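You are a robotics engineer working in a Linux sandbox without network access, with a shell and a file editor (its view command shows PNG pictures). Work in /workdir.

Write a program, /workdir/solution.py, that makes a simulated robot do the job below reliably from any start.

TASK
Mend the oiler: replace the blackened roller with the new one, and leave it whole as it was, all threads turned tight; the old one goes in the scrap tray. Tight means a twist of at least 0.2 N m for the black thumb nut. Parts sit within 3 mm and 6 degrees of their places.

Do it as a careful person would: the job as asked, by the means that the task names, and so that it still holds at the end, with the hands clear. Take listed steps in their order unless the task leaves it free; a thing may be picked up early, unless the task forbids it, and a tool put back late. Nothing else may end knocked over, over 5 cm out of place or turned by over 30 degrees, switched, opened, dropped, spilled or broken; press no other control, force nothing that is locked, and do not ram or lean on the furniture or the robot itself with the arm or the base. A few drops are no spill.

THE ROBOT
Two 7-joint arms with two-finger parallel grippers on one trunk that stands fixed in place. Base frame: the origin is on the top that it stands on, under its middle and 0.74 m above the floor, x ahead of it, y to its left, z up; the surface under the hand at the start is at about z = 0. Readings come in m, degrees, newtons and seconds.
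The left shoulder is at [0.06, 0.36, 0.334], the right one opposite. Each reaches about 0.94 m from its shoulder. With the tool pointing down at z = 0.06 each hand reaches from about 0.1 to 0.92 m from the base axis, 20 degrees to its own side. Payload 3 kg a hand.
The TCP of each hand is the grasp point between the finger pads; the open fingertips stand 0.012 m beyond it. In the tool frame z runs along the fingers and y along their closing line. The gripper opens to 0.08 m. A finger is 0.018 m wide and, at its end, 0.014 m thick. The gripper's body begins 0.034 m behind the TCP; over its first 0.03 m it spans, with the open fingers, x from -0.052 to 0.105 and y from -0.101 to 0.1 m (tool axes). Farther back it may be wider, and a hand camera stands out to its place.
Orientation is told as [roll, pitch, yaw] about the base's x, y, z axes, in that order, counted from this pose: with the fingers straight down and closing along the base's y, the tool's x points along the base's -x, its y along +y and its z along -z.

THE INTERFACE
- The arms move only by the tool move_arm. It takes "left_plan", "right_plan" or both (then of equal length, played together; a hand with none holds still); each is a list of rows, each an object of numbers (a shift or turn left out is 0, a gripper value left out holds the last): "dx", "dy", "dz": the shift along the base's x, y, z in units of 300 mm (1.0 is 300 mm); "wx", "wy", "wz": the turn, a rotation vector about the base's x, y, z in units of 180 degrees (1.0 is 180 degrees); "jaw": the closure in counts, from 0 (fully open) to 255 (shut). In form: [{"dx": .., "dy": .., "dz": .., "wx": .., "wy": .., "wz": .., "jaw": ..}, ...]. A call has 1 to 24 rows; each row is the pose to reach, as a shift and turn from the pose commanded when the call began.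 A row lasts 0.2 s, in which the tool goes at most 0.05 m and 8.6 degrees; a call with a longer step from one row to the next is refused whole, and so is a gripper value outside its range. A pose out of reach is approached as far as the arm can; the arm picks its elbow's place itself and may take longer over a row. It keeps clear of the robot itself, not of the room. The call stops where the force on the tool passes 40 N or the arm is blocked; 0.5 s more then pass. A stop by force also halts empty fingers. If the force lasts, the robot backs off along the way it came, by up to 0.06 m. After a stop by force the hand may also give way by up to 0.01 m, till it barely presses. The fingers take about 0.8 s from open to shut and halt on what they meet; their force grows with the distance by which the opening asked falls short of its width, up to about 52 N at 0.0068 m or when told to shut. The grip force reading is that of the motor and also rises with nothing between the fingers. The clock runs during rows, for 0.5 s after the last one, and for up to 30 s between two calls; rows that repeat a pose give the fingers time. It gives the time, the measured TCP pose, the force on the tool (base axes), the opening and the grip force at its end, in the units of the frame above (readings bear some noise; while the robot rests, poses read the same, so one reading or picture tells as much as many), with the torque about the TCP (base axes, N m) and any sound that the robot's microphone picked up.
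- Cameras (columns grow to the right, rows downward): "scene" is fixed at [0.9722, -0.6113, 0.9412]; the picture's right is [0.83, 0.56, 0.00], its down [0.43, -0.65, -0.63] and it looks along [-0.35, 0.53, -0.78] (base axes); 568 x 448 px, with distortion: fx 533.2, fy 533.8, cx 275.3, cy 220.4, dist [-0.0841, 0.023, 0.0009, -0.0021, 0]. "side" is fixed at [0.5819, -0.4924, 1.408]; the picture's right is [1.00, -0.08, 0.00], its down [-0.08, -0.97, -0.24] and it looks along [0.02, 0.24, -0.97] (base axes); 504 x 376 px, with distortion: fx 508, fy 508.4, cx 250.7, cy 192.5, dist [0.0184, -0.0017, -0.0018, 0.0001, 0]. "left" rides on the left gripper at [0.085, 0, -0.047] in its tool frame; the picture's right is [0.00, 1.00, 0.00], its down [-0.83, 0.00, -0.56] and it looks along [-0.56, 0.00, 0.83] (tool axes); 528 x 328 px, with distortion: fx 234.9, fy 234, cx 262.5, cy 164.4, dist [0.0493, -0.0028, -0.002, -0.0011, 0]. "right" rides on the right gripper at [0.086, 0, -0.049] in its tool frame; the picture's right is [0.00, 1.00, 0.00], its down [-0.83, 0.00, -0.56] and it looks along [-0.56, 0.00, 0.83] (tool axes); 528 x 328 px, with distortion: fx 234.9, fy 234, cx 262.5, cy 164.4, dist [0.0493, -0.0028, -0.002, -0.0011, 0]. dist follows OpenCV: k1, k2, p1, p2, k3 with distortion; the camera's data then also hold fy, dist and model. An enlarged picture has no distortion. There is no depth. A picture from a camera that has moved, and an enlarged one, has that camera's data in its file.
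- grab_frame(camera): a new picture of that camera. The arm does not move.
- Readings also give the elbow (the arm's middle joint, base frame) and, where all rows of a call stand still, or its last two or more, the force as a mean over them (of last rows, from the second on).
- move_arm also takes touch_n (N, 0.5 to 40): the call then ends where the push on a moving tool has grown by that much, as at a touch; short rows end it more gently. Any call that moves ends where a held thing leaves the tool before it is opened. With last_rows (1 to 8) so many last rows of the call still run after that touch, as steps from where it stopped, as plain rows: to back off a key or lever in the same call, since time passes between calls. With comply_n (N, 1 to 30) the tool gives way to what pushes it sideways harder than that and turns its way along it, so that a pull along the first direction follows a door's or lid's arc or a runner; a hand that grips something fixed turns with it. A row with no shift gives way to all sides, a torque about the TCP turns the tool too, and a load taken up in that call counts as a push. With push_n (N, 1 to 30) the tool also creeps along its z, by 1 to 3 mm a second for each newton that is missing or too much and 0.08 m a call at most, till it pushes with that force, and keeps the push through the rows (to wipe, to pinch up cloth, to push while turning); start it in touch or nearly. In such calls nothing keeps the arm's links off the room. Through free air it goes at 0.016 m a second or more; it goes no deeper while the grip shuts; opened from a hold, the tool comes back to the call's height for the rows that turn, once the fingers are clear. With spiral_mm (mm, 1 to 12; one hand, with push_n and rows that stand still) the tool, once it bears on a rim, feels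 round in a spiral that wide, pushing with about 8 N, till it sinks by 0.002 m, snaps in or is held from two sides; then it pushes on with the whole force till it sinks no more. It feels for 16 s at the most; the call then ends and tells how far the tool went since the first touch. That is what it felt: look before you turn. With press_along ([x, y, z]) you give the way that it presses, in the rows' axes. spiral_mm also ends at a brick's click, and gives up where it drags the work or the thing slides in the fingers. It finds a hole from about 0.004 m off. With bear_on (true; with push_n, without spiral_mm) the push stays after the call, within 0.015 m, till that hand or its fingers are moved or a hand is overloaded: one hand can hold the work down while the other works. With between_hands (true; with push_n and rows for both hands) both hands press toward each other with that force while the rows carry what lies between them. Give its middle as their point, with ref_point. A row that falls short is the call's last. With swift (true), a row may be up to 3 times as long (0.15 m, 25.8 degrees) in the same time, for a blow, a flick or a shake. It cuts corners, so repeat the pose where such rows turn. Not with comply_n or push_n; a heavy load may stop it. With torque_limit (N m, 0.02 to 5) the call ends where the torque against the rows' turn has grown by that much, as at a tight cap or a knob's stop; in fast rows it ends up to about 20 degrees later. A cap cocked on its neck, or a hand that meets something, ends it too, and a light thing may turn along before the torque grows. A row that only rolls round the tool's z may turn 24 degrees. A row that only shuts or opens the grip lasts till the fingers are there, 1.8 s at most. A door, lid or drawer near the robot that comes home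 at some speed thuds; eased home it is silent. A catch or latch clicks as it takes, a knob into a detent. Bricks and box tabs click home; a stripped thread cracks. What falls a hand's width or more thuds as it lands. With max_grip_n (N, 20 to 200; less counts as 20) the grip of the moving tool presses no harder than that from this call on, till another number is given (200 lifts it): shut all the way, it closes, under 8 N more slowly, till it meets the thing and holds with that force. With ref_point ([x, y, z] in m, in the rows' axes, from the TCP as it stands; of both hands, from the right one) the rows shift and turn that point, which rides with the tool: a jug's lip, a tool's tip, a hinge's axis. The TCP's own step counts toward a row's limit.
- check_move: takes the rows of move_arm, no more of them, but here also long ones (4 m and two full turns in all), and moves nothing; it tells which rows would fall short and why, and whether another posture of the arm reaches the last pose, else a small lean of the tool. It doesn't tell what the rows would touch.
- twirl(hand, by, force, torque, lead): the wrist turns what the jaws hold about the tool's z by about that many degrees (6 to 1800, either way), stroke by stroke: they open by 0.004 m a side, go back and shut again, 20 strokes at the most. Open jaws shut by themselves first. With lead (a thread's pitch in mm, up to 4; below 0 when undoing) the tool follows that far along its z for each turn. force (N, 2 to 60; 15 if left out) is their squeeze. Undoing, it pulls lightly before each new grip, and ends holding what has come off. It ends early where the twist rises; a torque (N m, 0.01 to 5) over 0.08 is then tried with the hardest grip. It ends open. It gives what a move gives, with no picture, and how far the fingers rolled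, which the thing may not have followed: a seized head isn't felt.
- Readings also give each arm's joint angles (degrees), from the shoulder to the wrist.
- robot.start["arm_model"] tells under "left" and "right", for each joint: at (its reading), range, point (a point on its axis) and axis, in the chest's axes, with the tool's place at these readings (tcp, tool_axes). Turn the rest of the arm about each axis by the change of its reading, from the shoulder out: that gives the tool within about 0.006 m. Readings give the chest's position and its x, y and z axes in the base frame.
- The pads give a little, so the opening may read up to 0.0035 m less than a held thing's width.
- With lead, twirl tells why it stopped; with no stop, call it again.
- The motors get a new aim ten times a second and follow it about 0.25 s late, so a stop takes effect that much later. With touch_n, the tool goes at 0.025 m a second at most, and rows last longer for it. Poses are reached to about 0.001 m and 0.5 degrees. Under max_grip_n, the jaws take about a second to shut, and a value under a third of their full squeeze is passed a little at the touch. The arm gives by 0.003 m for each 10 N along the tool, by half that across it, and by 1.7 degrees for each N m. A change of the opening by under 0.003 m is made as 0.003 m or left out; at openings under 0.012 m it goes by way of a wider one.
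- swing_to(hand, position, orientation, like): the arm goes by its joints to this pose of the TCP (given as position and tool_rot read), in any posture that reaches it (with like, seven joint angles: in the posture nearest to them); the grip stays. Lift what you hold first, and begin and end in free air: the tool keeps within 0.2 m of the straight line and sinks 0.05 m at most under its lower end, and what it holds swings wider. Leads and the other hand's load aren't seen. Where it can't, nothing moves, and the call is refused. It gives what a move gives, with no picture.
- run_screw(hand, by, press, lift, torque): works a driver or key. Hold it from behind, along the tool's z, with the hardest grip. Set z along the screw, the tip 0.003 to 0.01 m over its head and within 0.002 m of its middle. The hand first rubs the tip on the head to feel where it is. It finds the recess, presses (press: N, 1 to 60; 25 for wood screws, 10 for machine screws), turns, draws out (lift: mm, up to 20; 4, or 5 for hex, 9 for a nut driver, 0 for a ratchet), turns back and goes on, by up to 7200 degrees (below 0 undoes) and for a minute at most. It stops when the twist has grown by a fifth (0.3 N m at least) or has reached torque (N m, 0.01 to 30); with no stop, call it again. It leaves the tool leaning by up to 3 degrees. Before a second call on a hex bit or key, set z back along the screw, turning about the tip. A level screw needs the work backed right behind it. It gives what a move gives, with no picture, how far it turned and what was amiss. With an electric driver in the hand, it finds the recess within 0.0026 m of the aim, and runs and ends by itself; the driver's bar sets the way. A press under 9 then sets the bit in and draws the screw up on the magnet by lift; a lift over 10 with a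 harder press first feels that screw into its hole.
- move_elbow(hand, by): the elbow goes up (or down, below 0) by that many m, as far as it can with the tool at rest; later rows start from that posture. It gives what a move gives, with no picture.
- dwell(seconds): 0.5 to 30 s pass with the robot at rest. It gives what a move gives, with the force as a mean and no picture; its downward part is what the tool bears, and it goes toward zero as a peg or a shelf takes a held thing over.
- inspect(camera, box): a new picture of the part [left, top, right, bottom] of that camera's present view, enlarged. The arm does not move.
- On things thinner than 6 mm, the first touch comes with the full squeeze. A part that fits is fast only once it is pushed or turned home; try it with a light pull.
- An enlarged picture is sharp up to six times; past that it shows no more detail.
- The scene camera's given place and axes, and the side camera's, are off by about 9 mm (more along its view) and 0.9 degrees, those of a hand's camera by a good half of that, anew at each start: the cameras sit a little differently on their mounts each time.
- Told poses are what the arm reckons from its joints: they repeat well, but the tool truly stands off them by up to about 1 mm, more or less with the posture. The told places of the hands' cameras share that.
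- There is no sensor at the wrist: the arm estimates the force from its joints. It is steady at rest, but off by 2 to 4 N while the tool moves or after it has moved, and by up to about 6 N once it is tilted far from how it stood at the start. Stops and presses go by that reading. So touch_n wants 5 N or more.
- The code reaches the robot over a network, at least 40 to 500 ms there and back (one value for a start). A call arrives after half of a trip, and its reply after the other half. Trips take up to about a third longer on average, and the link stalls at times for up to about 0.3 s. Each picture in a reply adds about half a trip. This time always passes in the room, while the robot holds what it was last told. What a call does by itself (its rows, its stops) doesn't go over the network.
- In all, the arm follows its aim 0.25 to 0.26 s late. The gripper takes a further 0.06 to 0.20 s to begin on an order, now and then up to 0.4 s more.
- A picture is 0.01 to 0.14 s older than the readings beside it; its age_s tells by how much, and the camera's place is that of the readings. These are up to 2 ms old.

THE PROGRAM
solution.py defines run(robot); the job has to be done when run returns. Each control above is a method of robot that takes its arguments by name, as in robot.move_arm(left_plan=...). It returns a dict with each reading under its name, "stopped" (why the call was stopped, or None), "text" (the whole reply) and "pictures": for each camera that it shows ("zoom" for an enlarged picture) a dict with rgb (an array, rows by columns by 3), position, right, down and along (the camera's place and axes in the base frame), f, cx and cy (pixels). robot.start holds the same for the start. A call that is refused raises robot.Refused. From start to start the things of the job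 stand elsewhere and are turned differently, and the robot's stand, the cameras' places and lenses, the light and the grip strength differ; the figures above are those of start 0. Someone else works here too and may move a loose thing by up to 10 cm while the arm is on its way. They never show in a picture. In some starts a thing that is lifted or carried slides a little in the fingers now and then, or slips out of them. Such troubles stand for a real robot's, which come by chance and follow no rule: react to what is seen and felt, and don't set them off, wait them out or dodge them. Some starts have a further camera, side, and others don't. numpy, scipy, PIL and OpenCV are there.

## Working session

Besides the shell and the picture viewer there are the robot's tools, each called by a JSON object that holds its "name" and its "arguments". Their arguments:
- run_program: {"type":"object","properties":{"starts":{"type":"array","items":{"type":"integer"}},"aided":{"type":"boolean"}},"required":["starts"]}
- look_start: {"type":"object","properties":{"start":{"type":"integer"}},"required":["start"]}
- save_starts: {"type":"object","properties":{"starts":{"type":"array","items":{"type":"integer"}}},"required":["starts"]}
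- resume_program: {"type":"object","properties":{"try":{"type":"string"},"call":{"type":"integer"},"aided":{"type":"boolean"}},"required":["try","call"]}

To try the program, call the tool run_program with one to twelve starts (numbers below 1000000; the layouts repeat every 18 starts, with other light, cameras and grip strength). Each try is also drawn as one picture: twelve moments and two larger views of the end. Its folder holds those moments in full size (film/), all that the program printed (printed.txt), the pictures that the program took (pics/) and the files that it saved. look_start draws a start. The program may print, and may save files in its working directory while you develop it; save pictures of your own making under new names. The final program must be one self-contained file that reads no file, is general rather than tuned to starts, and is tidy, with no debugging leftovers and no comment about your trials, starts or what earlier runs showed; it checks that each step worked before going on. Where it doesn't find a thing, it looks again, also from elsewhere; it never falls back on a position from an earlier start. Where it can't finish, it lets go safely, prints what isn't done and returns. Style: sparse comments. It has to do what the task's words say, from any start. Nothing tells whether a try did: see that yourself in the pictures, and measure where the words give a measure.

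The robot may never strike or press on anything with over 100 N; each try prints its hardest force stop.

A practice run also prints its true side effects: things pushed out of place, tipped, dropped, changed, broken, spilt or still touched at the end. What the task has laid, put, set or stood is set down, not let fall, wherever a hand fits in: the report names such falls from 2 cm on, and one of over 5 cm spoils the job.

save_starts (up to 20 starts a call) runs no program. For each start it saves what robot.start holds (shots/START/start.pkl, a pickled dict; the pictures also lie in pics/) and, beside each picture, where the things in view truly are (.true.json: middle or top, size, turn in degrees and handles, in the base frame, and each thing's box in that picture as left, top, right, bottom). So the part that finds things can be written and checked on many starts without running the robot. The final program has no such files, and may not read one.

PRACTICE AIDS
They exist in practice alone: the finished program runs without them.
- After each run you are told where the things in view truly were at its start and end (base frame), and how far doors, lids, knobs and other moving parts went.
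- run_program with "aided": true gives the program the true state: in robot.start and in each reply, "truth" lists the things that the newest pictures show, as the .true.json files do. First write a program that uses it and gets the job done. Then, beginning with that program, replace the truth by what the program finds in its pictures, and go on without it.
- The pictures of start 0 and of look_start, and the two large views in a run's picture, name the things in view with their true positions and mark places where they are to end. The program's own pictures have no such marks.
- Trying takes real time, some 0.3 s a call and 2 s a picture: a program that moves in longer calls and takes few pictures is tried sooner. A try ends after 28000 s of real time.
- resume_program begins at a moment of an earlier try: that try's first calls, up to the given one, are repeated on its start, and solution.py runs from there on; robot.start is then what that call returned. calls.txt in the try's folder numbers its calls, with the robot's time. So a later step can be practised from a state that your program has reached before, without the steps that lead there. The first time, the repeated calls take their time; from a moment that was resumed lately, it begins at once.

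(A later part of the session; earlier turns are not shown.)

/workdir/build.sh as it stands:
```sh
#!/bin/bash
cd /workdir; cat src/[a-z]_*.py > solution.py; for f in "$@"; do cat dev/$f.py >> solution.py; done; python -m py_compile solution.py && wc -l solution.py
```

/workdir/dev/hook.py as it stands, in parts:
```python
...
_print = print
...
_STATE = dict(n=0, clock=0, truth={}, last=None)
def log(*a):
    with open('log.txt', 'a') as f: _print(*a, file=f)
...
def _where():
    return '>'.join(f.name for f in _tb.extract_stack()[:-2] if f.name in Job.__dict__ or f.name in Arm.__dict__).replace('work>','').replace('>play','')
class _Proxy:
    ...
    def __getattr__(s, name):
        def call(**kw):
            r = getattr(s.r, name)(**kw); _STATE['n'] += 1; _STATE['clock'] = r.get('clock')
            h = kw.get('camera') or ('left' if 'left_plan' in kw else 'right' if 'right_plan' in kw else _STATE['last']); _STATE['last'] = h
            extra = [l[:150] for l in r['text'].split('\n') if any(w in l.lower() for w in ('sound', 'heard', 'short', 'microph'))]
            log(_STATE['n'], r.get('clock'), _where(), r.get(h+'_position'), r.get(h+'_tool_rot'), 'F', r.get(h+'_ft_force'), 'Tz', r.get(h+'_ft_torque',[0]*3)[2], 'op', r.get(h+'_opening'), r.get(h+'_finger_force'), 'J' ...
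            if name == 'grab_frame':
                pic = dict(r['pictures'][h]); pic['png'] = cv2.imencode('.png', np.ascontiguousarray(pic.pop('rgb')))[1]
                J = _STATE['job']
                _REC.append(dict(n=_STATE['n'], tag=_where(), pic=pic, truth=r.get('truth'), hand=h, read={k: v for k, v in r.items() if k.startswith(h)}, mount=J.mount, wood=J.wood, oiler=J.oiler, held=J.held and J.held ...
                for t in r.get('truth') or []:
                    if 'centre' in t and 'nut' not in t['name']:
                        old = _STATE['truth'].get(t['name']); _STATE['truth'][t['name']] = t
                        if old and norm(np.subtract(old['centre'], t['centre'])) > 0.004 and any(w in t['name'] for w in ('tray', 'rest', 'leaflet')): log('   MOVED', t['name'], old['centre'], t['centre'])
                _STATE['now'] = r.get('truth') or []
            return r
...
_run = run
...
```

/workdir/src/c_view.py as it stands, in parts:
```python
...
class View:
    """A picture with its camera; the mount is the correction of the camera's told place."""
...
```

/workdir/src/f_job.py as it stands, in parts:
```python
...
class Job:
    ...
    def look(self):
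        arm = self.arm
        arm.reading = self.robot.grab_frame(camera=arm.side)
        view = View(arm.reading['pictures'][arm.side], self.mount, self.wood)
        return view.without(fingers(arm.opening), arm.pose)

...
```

{"name": "run_program", "arguments": {"starts": [0,3,7], "aided": true}}

```text
start 0: the program crashed; ended at 11 s after 6 calls; force stops 0; side effects: none; picture: runs/011_start0/film.png
truly, at the start (base frame, m): new roller middle [0.684, -0.265, 0.015], turned -55.0 degrees; yellow upper roller middle [0.6, -0.145, 0.06], turned 0.0 degrees; oiler bridge middle [0.6, -0.145, 0.115], turned 0.0 degrees; black thumb nut middle [0.543, -0.163, 0.107], turned 0.0 degrees; black thumb nut middle [0.657, -0.127, 0.107], turned 0.0 degrees; blackened roller middle [0.6, -0.145, 0.03], turned 0.0 degrees; scrap tray top [0.865, -0.03, 0.004], turned 0.0 degrees; oiler leaflet middle [0.597, 0.222, 0.133], turned -11.0 degrees; wooden roller rest middle [0.782, -0.231, 0.016], turned -16.0 degrees
truly, at the end (base frame, m): new roller middle [0.684, -0.265, 0.015], turned -55.0 degrees; yellow upper roller middle [0.6, -0.145, 0.06], turned 0.0 degrees; oiler bridge middle [0.6, -0.145, 0.115], turned 0.0 degrees; black thumb nut middle [0.543, -0.163, 0.107], turned 0.0 degrees; black thumb nut middle [0.657, -0.127, 0.107], turned 0.0 degrees; blackened roller middle [0.6, -0.145, 0.03], turned 0.0 degrees; scrap tray top [0.865, -0.03, 0.004], turned 0.0 degrees; wooden roller rest middle [0.782, -0.231, 0.016], turned -16.0 degrees; grey parts tray middle [0.335, -0.075, 0.008], turned 0.0 degrees
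end 6 None
Traceback (most recent call last):
  File "solution.py", line 1045, in run
    try: _run(_Proxy(robot))
         ~~~~^^^^^^^^^^^^^^^
  File "solution.py", line 981, in run
    job.work()
    ~~~~~~~~^^
  File "solution.py", line 966, in work
    self.find_oiler()
    ~~~~~~~~~~~~~~~^^
  File "solution.py", line 598, in find_oiler
    view = self.look()
  File "solution.py", line 578, in look
    return view.without(fingers(arm.opening), arm.pose)
                                ^^^^^^^^^^^
  File "solution.py", line 457, in opening
    return self.reading[self.side + '_opening']
           ~~~~~~~~~~~~^^^^^^^^^^^^^^^^^^^^^^^^
KeyError: 'right_opening'

start 3: the program crashed; ended at 11 s after 5 calls; force stops 0; side effects: none; picture: runs/011_start3/film.png
truly, at the start (base frame, m): new roller middle [0.351, 0.293, 0.015], turned 75.0 degrees; yellow upper roller middle [0.6, 0.145, 0.06], turned -180.0 degrees; red wick bar middle [0.6, 0.145, 0.082], turned -180.0 degrees; oiler bridge middle [0.6, 0.145, 0.115], turned 180.0 degrees; black thumb nut middle [0.657, 0.163, 0.107], turned -180.0 degrees; black thumb nut middle [0.543, 0.127, 0.107], turned -180.0 degrees; blackened roller middle [0.6, 0.145, 0.03], turned -180.0 degrees; scrap tray top [0.419, 0.05, 0.004], turned -178.0 degrees; oiler leaflet middle [0.608, -0.196, 0.133], turned 170.0 degrees; wooden roller rest middle [0.447, 0.318, 0.016], turned -150.0 degrees; scrap tray middle [0.419, 0.05, 0.015], turned -178.0 degrees
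truly, at the end (base frame, m): new roller middle [0.351, 0.293, 0.015], turned 75.0 degrees; yellow upper roller middle [0.6, 0.145, 0.06], turned -180.0 degrees; oiler bridge middle [0.6, 0.145, 0.115], turned 180.0 degrees; black thumb nut middle [0.657, 0.163, 0.107], turned -180.0 degrees; black thumb nut middle [0.543, 0.127, 0.107], turned -180.0 degrees; blackened roller middle [0.6, 0.145, 0.03], turned -180.0 degrees; scrap tray top [0.419, 0.05, 0.004], turned -178.0 degrees; scrap tray middle [0.419, 0.05, 0.015], turned -178.0 degrees; wooden roller rest middle [0.447, 0.318, 0.016], turned -150.0 degrees; oiler leaflet middle [0.608, -0.196, 0.133], turned 170.0 degrees
end 5 None
Traceback (most recent call last):
  File "solution.py", line 1045, in run
    try: _run(_Proxy(robot))
         ~~~~^^^^^^^^^^^^^^^
  File "solution.py", line 981, in run
    job.work()
    ~~~~~~~~^^
  File "solution.py", line 966, in work
    self.find_oiler()
    ~~~~~~~~~~~~~~~^^
  File "solution.py", line 598, in find_oiler
    view = self.look()
  File "solution.py", line 578, in look
    return view.without(fingers(arm.opening), arm.pose)
                                ^^^^^^^^^^^
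  File "solution.py", line 457, in opening
    return self.reading[self.side + '_opening']
           ~~~~~~~~~~~~^^^^^^^^^^^^^^^^^^^^^^^^
KeyError: 'left_opening'

start 7: the program crashed; ended at 12 s after 6 calls; force stops 0; side effects: none; picture: runs/011_start7/film.png
truly, at the start (base frame, m): new roller middle [0.677, -0.231, 0.015], turned -145.0 degrees; yellow upper roller middle [0.6, -0.145, 0.06], turned 0.0 degrees; red wick bar middle [0.6, -0.145, 0.082], turned 0.0 degrees; oiler bridge middle [0.6, -0.145, 0.115], turned 0.0 degrees; black thumb nut middle [0.543, -0.163, 0.107], turned 0.0 degrees; black thumb nut middle [0.657, -0.127, 0.107], turned 0.0 degrees; blackened roller middle [0.6, -0.145, 0.03], turned 0.0 degrees; scrap tray top [0.865, -0.03, 0.004], turned 0.0 degrees; oiler leaflet middle [0.662, 0.199, 0.133], turned 10.0 degrees; grey parts tray middle [0.335, -0.075, 0.008], turned 0.0 degrees
truly, at the end (base frame, m): new roller middle [0.677, -0.231, 0.015], turned -145.0 degrees; yellow upper roller middle [0.6, -0.145, 0.06], turned 0.0 degrees; red wick bar middle [0.6, -0.145, 0.082], turned 0.0 degrees; oiler bridge middle [0.6, -0.145, 0.115], turned 0.0 degrees; black thumb nut middle [0.543, -0.163, 0.107], turned 0.0 degrees; black thumb nut middle [0.657, -0.127, 0.107], turned 0.0 degrees; blackened roller middle [0.6, -0.145, 0.03], turned 0.0 degrees; scrap tray top [0.865, -0.03, 0.004], turned 0.0 degrees; wooden roller rest middle [0.84, -0.16, 0.016], turned 0.0 degrees; oiler leaflet middle [0.662, 0.199, 0.133], turned 10.0 degrees
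end 6 None
Traceback (most recent call last):
  File "solution.py", line 1045, in run
    try: _run(_Proxy(robot))
         ~~~~^^^^^^^^^^^^^^^
  File "solution.py", line 981, in run
    job.work()
    ~~~~~~~~^^
  File "solution.py", line 966, in work
    self.find_oiler()
    ~~~~~~~~~~~~~~~^^
  File "solution.py", line 598, in find_oiler
    view = self.look()
  File "solution.py", line 578, in look
    return view.without(fingers(arm.opening), arm.pose)
                                ^^^^^^^^^^^
  File "solution.py", line 457, in opening
    return self.reading[self.side + '_opening']
           ~~~~~~~~~~~~^^^^^^^^^^^^^^^^^^^^^^^^
KeyError: 'right_opening'
```

```bash
cd /workdir; python - <<'E'
s=open('src/f_job.py').read()
s=s.replace('''        arm.reading = self.robot.grab_frame(camera=arm.side)
        view = View(arm.reading['pictures'][arm.side], self.mount, self.wood)
''','''        view = View(self.robot.grab_frame(camera=arm.side)['pictures'][arm.side], self.mount, self.wood)
''')
open('src/f_job.py','w').write(s)
s=open('dev/hook.py').read()
s=s.replace("_STATE['clock'] = r.get('clock')","_STATE['clock'] = r.get('clock') or _STATE['clock']")
s=s.replace("            log(_STATE['n'], r.get('clock')","            if name == 'grab_frame': log(_STATE['n'], 'LOOK', _where())\n            else: log(_STATE['n'], r.get('clock')")
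s=s.replace("read={k: v for k, v in r.items() if k.startswith(h)}","read={k: v for k, v in J.arm.reading.items() if k.startswith(h)}")
s=s.replace("    try: _run(_Proxy(robot))\n","    try: _run(_Proxy(robot))\n    except Exception: _print(_tb.format_exc()[-500:]); log(_tb.format_exc())\n")
open('dev/hook.py','w').write(s)
E
./build.sh hook
```

```text
1048 solution.py
```

{"name": "run_program", "arguments": {"starts": [0,3], "aided": true}}

```text
start 0: the program ran to its end; ended at 901 s after 450 calls; force stops 0; side effects: none; picture: runs/012_start0/film.png
truly, at the start (base frame, m): new roller middle [0.684, -0.265, 0.015], turned -55.0 degrees; yellow upper roller middle [0.6, -0.145, 0.06], turned 0.0 degrees; oiler bridge middle [0.6, -0.145, 0.115], turned 0.0 degrees; black thumb nut middle [0.543, -0.163, 0.107], turned 0.0 degrees; black thumb nut middle [0.657, -0.127, 0.107], turned 0.0 degrees; blackened roller middle [0.6, -0.145, 0.03], turned 0.0 degrees; scrap tray top [0.865, -0.03, 0.004], turned 0.0 degrees; oiler leaflet middle [0.597, 0.222, 0.133], turned -11.0 degrees; wooden roller rest middle [0.782, -0.231, 0.016], turned -16.0 degrees
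truly, at the end (base frame, m): new roller middle [0.601, -0.145, 0.03], turned 180.0 degrees; yellow upper roller middle [0.6, -0.145, 0.06], turned 0.0 degrees; oiler bridge middle [0.599, -0.145, 0.115], turned 0.0 degrees; black thumb nut middle [0.543, -0.163, 0.107], turned -119.0 degrees; black thumb nut middle [0.657, -0.127, 0.107], turned -75.0 degrees; blackened roller middle [0.857, -0.028, 0.019], turned 0.0 degrees; scrap tray top [0.865, -0.03, 0.004], turned 0.0 degrees; grey parts tray middle [0.335, -0.075, 0.008], turned 0.0 degrees; wooden roller rest middle [0.782, -0.231, 0.016], turned -16.0 degrees; oiler leaflet middle [0.597, 0.222, 0.133], turned -11.0 degrees
[158 342.6] Trying again: the blackened roller needs another grip
[178 386.1] Trying again: the blackened roller is not where it was
[249 519.8] Trying again: the yellow roller needs another grip
[270 553.7] Trying again: the yellow roller needs another grip
end 450 901.2

start 3: the program ran to its end; ended at 814 s after 434 calls; force stops 1, the hardest at 40 N; side effects: none; picture: runs/012_start3/film.png
truly, at the start (base frame, m): new roller middle [0.351, 0.293, 0.015], turned 75.0 degrees; yellow upper roller middle [0.6, 0.145, 0.06], turned -180.0 degrees; red wick bar middle [0.6, 0.145, 0.082], turned -180.0 degrees; oiler bridge middle [0.6, 0.145, 0.115], turned 180.0 degrees; black thumb nut middle [0.657, 0.163, 0.107], turned -180.0 degrees; black thumb nut middle [0.543, 0.127, 0.107], turned -180.0 degrees; blackened roller middle [0.6, 0.145, 0.03], turned -180.0 degrees; scrap tray top [0.419, 0.05, 0.004], turned -178.0 degrees; oiler leaflet middle [0.608, -0.196, 0.133], turned 170.0 degrees; wooden roller rest middle [0.447, 0.318,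 0.016], turned -150.0 degrees; scrap tray middle [0.419, 0.05, 0.015], turned -178.0 degrees
truly, at the end (base frame, m): new roller middle [0.6, 0.145, 0.03], turned 0.0 degrees; yellow upper roller middle [0.599, 0.145, 0.06], turned -180.0 degrees; oiler bridge middle [0.6, 0.145, 0.115], turned 180.0 degrees; black thumb nut middle [0.657, 0.163, 0.107], turned 46.0 degrees; black thumb nut middle [0.543, 0.127, 0.107], turned 167.0 degrees; blackened roller middle [0.419, 0.049, 0.019], turned -179.0 degrees; scrap tray top [0.419, 0.05, 0.004], turned -178.0 degrees; scrap tray middle [0.419, 0.05, 0.015], turned -178.0 degrees; wooden roller rest middle [0.447, 0.319, 0.016], turned -151.0 degrees; oiler leaflet middle [0.686, -0.188, 0.133], turned 165.0 degrees; grey parts tray middle [0.865, 0.075, 0.008], turned -180.0 degrees
[165 338.6] Trying again: the new roller has been moved
[194 389.5] Trying again: the new roller needs another grip
[216 423.4] Trying again: the new roller met something on its way down
[223 438.0] Trying again: the new roller needs another grip
[336 599.5] Trying again: stopped in row 7 (left hand): the held thing left the tool; the commanded pose is now the measur
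end 434 813.4
```

```bash
cd /workdir; cat > dev/sum.sh <<'E'
#!/bin/bash
grep -E "FIT|FIND|CAL|MOVED|PRINT|STOP|sound|heard" $1/log.txt | grep -v "FIT survey" | sed -E 's/ (J|F) \[[^]]*\]//g; s/np.float64//g' | cut -c1-${2:-190}
E
chmod +x dev/sum.sh; dev/sum.sh runs/012_start3
```

```text
   FIT find_oiler None 0.77 delta [0.2, -3.4, -3.9, 0.0, 0.0, -0.1]
   FIT find_oiler None 0.37 delta [-5.2, 13.9, -5.7, 0.0, 0.0, -2.8]
   FIT find_oiler None 0.25 delta [1.8, -1.8, 8.6, 0.0, 0.0, 1.1]
   CAL [600.0, 144.7, 0.0, 0.0, 0.0, -0.1] [-0.2, 0.4, -4.5, -0.0, -0.6, -0.3] 0.78
   FIND scrap tray [([420.2, 48.8, 1.4], 0.76), ([574.4, 154.2, 3.5], 0.35)] err [1.2, -1.3, 1.4] -0.5 true [0.419, 0.05, 0.015] 0
   FIND scrap tray [([418.9, 48.0, -0.9], 0.74), ([600.8, 131.4, 0.7], 0.35)] err [-0.1, -2.0, -0.9] -0.7 true [0.419, 0.05, 0.015] 0
   FIND scrap tray [([639.9, 133.2, 1.8], 0.38), ([464.1, 94.7, -0.8], 0.4)] err [43.8, -46.0, -0.8] 89.3 true [0.419, 0.05, 0.015] 0
   FIND scrap tray [([597.3, 159.1, 0.2], 0.27)] err [179.3, 107.3, 0.2] -1.4 true [0.419, 0.05, 0.015] 0
   FIND new roller [([347.8, 298.1, -3.1], 0.81), ([569.8, -109.3, 1.3], 0.62), ([256.7, -277.5, 0.2], 0.54)] err [4.0, 4.4, -3.1] -0.6 true [0.351, 0.293, 0.015] 0
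   FIND new roller [([351.4, 293.0, 0.6], 0.88), ([848.8, -252.1, 1.1], 0.62), ([827.6, -182.8, 0.6], 0.58)] err [0.1, -0.4, 0.6] -0.0 true [0.351, 0.293, 0.015] 0
   FIND new roller [([865.5, 456.0, -0.2], 0.46), ([981.0, 471.7, -0.9], 0.37), ([698.3, -123.1, 1.0], 0.61)] err [-414.4, 349.3, 1.0] -85.0 true [0.351, 0.293, 0.015] 0
   FIND new roller [([350.4, 293.2, 0.9], 0.85), ([848.1, 452.0, -0.7], 0.43), ([912.8, -29.7, 0.4], 0.44)] err [0.0, 0.6, 0.9] 0.2 true [0.351, 0.293, 0.015] 0
   FIT check_hold first thumb nut 0.74 delta [-1.3, -0.6, -0.1, 0.0, 0.0, 0.0] err [0.5, -0.1, 0.8] -27.6 true [0.615, 0.308, 0.157] 0
52 126.3 move>park>set_down>lower [0.6155, 0.3093, 0.0146] [0.0, 0.0, 64.4] Tz -0.01 op 0.0239 45.0 STOP stopped in row 11 (left hand): the force on the tool changed by as much as was asked;
   FIT check_hold second thumb nut 0.77 delta [0.3, -0.8, -1.1, 0.0, 0.0, 0.0] err [0.0, -0.0, 0.1] -16.1 true [0.706, 0.294, 0.156] 0
   FIT check_hold bridge 0.67 delta [0.1, 0.1, 0.3, -0.1, -0.3, 0.4] err [0.0, -0.3, 0.1] 0.2 true [0.63, -0.02, 0.156] 0
   FIT check_hold wick bar 0.76 delta [0.1, -0.6, -0.3, -0.0, 0.6, -0.0] err [-0.0, -0.5, -0.6] -0.1 true [0.766, 0.37, 0.158] 0
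117 266.5 move>park>set_down>lower [0.7569, 0.3699, 0.0146] [0.1, -0.7, -0.1] Tz -0.02 op 0.0232 45.2 STOP stopped in row 11 (left hand): the force on the tool changed by as much as was aske
   FIT check_hold yellow roller 0.89 delta [-0.3, -0.9, 0.4, 0.0, 1.2, 0.0] err [-0.4, -0.0, 0.7] 0.0 true [0.391, 0.174, 0.162] 1
135 293.8 move>park>set_down>lower [0.3819, 0.1749, 0.018] [0.2, -1.2, 0.1] Tz 0.05 op 0.029 44.9 STOP stopped in row 11 (left hand): the force on the tool changed by as much as was asked; t
   FIND scrap tray [([419.1, 49.0, 0.5], 0.71)] err [0.0, -1.0, 0.5] -0.5 true [0.419, 0.05, 0.015] 0
   FIT check_hold blackened roller 0.91 delta [-0.2, -0.7, 0.2, -0.0, 1.1, 0.0] err [-0.1, 0.0, 0.1] 0.3 true [0.419, 0.048, 0.163] 0
152 323.0 move>scrap>set_down>lower [0.411, 0.0494, 0.0224] [-0.1, -0.7, 0.9] Tz 0.01 op 0.029 44.5 STOP stopped in row 11 (left hand): the force on the tool changed by as much as was asked;
   FIT scrap blackened roller 0.88 delta [0.6, 0.0, -2.5, 0.0, 0.0, -0.2] err [0.6, -0.2, -1.3] 0.2 true [0.419, 0.049, 0.019] 0
PRINT scrap 0.8808507645272047
   FIND new roller [([350.9, 292.9, 1.4], 0.89)] err [-0.1, 0.0, 1.4] 0.2 true [0.351, 0.293, 0.015] 0
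   FIND new roller [([351.1, 292.7, 1.0], 0.9)] err [-0.3, -0.2, 1.0] 0.2 true [0.351, 0.293, 0.015] 0
   FIT take new roller 0.13 delta [-3.4, -1.4, 0.1, 0.0, 0.0, -1.7] err [-59.3, -84.9, 1.1] -83.5 true [0.287, 0.37, 0.015] 92
PRINT Trying again: the new roller has been moved
   FIND new roller []
   FIND new roller [([573.6, -102.5, 0.3], 0.49), ([508.5, 457.1, 0.1], 0.41), ([461.8, -82.9, 0.0], 0.47)] err [-369.9, 417.2, 0.3] 12.7 true [0.284, 0.374, 0.015] 102
   FIND new roller [([283.2, 374.4, 0.1], 0.88), ([119.9, 351.0, 1.0], 0.4), ([665.3, 453.1, 0.6], 0.45)] err [0.9, -0.0, 0.1] 0.0 true [0.284, 0.374, 0.015] 102
   FIND new roller [([283.9, 374.0, 1.3], 0.94), ([368.3, 460.9, 0.5], 0.38), ([258.0, 494.2, 0.7], 0.21)] err [0.1, -0.0, 1.3] 0.1 true [0.284, 0.374, 0.015] 102
   FIT take new roller 0.92 delta [-0.4, -0.1, 0.1, 0.0, 0.0, -0.0] err [-0.3, -0.1, 1.4] 0.1 true [0.284, 0.374, 0.015] 102
   FIT check_hold new roller 0.87 delta [-0.1, 0.5, -0.4, -0.0, -0.2, 0.3] err [-1.4, -0.2, 0.0] 0.3 true [0.284, -0.096, 0.161] 102
192 386.1 move>insert>aim>park>set_down>lower [0.2777, -0.0915, 0.0186] [0.0, 21.7, -23.0] Tz -0.04 op 0.0292 45.1 STOP stopped in row 11 (left hand): the force on the tool passed its limit 
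PRINT Trying again: the new roller needs another grip
   FIND new roller [([284.9, -94.3, 0.8], 0.91), ([416.4, -116.2, 0.3], 0.49), ([404.9, -179.7, 0.9], 0.4)] err [0.0, 0.3, 0.8] 0.2 true [0.285, -0.094, 0.015] 105
   FIT take new roller 0.9 delta [-0.1, 0.2, -0.3, 0.0, 0.0, 0.1] err [-0.1, 0.5, 0.5] 0.3 true [0.285, -0.094, 0.015] 105
   FIT check_hold new roller 0.86 delta [2.6, -0.6, -4.5, 0.1, -8.7, 0.1] err [0.9, 0.1, 0.8] 0.0 true [0.6, 0.144, 0.11] 105
   FIT check_hold new roller 0.86 delta [-0.3, 1.1, -0.1, -0.0, -0.3, 0.1] err [0.1, -0.7, 0.8] 0.1 true [0.556, 0.248, 0.158] 105
215 422.4 move>insert>aim>park>set_down>lower [0.542, 0.2487, 0.0572] [-0.1, -9.3, -0.1] Tz 0.0 op 0.0292 44.8 STOP stopped in row 4 (left hand): the force on the tool changed by as much as 
216 423.4 move>insert>aim>park>set_down>lower [0.5421, 0.2483, 0.057] [-0.2, -9.6, 0.1] Tz -0.11 op 0.0292 45.6 STOP stopped in row 2 (left hand): the force on the tool changed by as much as
PRINT Trying again: the new roller met something on its way down
   MOVED oiler leaflet [0.608, -0.196, 0.133] [0.604, -0.202, 0.133]
   FIT check_hold new roller 0.83 delta [-0.1, 0.3, 0.2, -0.0, 0.2, 0.0] err [0.2, 0.1, 0.7] 0.0 true [0.285, -0.186, 0.158] 105
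221 434.5 move>insert>aim>park>set_down>lower [0.2716, -0.1856, 0.0215] [0.2, -9.3, 0.0] Tz 0.03 op 0.0292 44.8 STOP stopped in row 11 (left hand): the force on the tool changed by as much a
PRINT Trying again: the new roller needs another grip
   FIND new roller [([285.0, -186.2, 0.8], 0.88), ([406.2, -156.6, 0.3], 0.55), ([399.5, -217.8, -1.2], 0.48)] err [0.0, -0.2, 0.8] -0.2 true [0.285, -0.186, 0.015] 105
   FIT take new roller 0.82 delta [-0.1, 0.1, -0.0, 0.0, 0.0, 0.1] err [-0.1, 0.3, 0.7] -0.1 true [0.285, -0.186, 0.015] 105
   MOVED oiler leaflet [0.604, -0.202, 0.133] [0.686, -0.188, 0.133]
   FIT check_hold new roller 0.85 delta [0.8, -0.7, 0.1, -0.0, -1.8, 0.0] err [0.6, 0.2, 0.4] -0.0 true [0.599, 0.144, 0.114] 103
   FIT insert new roller 0.9 delta [1.8, 0.4, 4.3, 0.0, -3.3, 0.2] err [2.2, 0.1, 4.2] 0.1 true [0.599, 0.145, 0.03] 103
PRINT seated 0.8986128072911179
   FIND yellow roller [([390.0, 174.1, 0.1], 0.88)] err [0.0, 0.1, 0.1] 0.0 true [0.39, 0.174, 0.015] 0
   FIT take yellow roller 0.85 delta [0.4, 0.2, 0.5, 0.0, 0.0, -0.0] err [0.4, 0.3, 0.6] -0.0 true [0.39, 0.174, 0.015] 0
   FIT check_hold yellow roller 0.89 delta [0.2, -0.4, 0.8, -0.0, -1.3, -0.0] err [0.5, 0.1, 0.4] -0.1 true [0.599, 0.144, 0.116] 1
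267 502.1 move>insert>lower [0.6074, 0.1451, 0.0622] [-0.4, -0.9, -179.9] Tz -0.03 op 0.029 45.1 STOP stopped in row 13 (left hand): the force on the tool changed by as much as was asked; th
   FIT insert yellow roller 0.91 delta [0.0, 0.2, 1.6, -0.0, -1.5, 0.3] err [0.7, -0.1, 1.5] 0.2 true [0.599, 0.145, 0.06] 2
PRINT seated 0.9140082620688672
   FIND wick bar [([765.2, 368.9, 0.7], 0.9)] err [-0.8, -0.1, 0.2] -0.3 true [0.766, 0.369, 0.008] 0
   FIT take wick bar 0.88 delta [1.2, 0.1, -0.1, 0.0, 0.0, 0.0] err [0.4, -0.0, 0.1] -0.3 true [0.766, 0.369, 0.008] 0
   FIT check_hold wick bar 0.7 delta [-1.2, -0.3, 0.1, -0.0, 1.7, -0.5] err [-0.3, -0.3, 0.6] 0.3 true [0.6, 0.145, 0.107] 0
   FIT insert wick bar 0.88 delta [3.9, 0.3, 4.4, 0.0, -2.2, 0.2] err [3.9, 0.0, 4.7] 0.1 true [0.6, 0.145, 0.082] 2
PRINT seated 0.8798498025543885
   FIND bridge [([630.8, -19.6, -0.0], 0.8), ([716.7, -129.9, -2.5], 0.5), ([540.1, -82.4, -0.4], 0.46)] err [-0.2, 0.4, -0.0] 0.0 true [0.631, -0.02, 0.023] 0
   FIT take bridge 0.79 delta [0.1, 0.1, -0.1, 0.0, 0.0, -0.0] err [-0.1, 0.4, -0.1] 0.0 true [0.631, -0.02, 0.023] 0
   FIT check_hold bridge 0.69 delta [0.4, 0.3, 0.7, 0.8, 0.1, -0.2] err [0.1, 0.2, 0.8] -0.3 true [0.601, 0.144, 0.149] 0
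315 570.9 move>insert>lower [0.6003, 0.1457, 0.1246] [0.0, -0.8, -90.0] Tz 0.0 op 0.0278 44.8 STOP stopped in row 9 (left hand): the force on the tool changed by as much as was asked; the co
   FIT insert bridge 0.7 delta [0.6, 0.3, 0.6, -0.0, 0.2, -0.3] err [0.7, 0.0, 0.6] -0.4 true [0.6, 0.145, 0.115] 0
PRINT seated 0.6956890193408072
   FIND second thumb nut [([614.2, 308.1, -1.3], 0.92), ([705.1, 293.6, -1.3], 0.88), ([766.4, 181.8, -1.0], 0.59)] err [-1.8, 0.1, -1.3] 88.0 true [0.616, 0.308, 0.007] 0
   FIND second thumb nut [([614.9, 308.5, -0.1], 0.93), ([705.4, 294.2, -0.1], 0.88), ([766.3, 182.0, -1.2], 0.53)] err [-1.1, 0.5, -0.1] 88.0 true [0.616, 0.308, 0.007] 0
   FIND second thumb nut [([706.5, 294.0, -1.6], 0.83), ([767.2, 182.6, -0.6], 0.51), ([766.5, 160.1, -0.7], 0.4)] err [0.5, -0.0, -1.6] 3.0 true [0.706, 0.294, 0.007] 0
   FIT take second thumb nut 0.85 delta [-0.2, -0.7, 0.5, 0.0, 0.0, 0.0] err [0.3, -0.8, -1.1] 3.0 true [0.706, 0.294, 0.007] 0
336 599.5 move>take>rise>go [0.7056, 0.2935, 0.1362] [0.1, 0.1, -59.9] Tz 0.05 op 0.0 34.2 STOP stopped in row 7 (left hand): the held thing left the tool; the commanded pose is now the meas
PRINT Trying again: stopped in row 7 (left hand): the held thing left the tool; the commanded pose is now the measured one
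   FIND second thumb nut [([703.8, 291.3, -0.7], 0.86), ([769.9, 179.9, 0.7], 0.51), ([801.6, 148.9, -0.6], 0.26)] err [0.8, 0.3, -0.7] 8.0 true [0.703, 0.291, 0.007] 0
   FIT take second thumb nut 0.85 delta [0.3, -0.3, 0.3, 0.0, 0.0, 0.0] err [1.1, 0.0, -0.5] 8.0 true [0.703, 0.291, 0.007] 0
   FIT check_hold second thumb nut 0.81 delta [-0.7, -0.2, 0.3, -0.0, 0.0, -0.0] err [1.2, -0.3, 0.8] 9.5 true [0.656, 0.161, 0.139] 1
358 628.3 move>screw>insert>lower [0.6572, 0.1636, 0.1209] [-0.4, 0.0, 71.5] Tz -0.04 op 0.0235 45.3 STOP stopped in row 7 (left hand): the force on the tool changed by as much as was asked;
   FIND first thumb nut [([616.2, 308.3, -1.8], 0.83), ([671.3, 459.8, -0.8], 0.33), ([662.0, 453.9, -0.5], 0.37)] err [0.2, 0.3, -1.8] 88.0 true [0.616, 0.308, 0.007] 0
   FIT take first thumb nut 0.83 delta [0.3, -0.4, 0.8, 0.0, 0.0, 0.0] err [0.5, -0.2, -1.0] 88.0 true [0.616, 0.308, 0.007] 0
   FIT check_hold first thumb nut 0.83 delta [-1.8, 0.4, 1.1, -0.0, 0.0, -0.0] err [-0.0, -1.0, -0.1] 82.9 true [0.542, 0.125, 0.14] 0
406 735.1 move>screw>insert>lower [0.544, 0.129, 0.1199] [0.2, 0.3, 64.1] Tz 0.01 op 0.0237 45.2 STOP stopped in row 7 (left hand): the force on the tool changed by as much as was asked; the
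```

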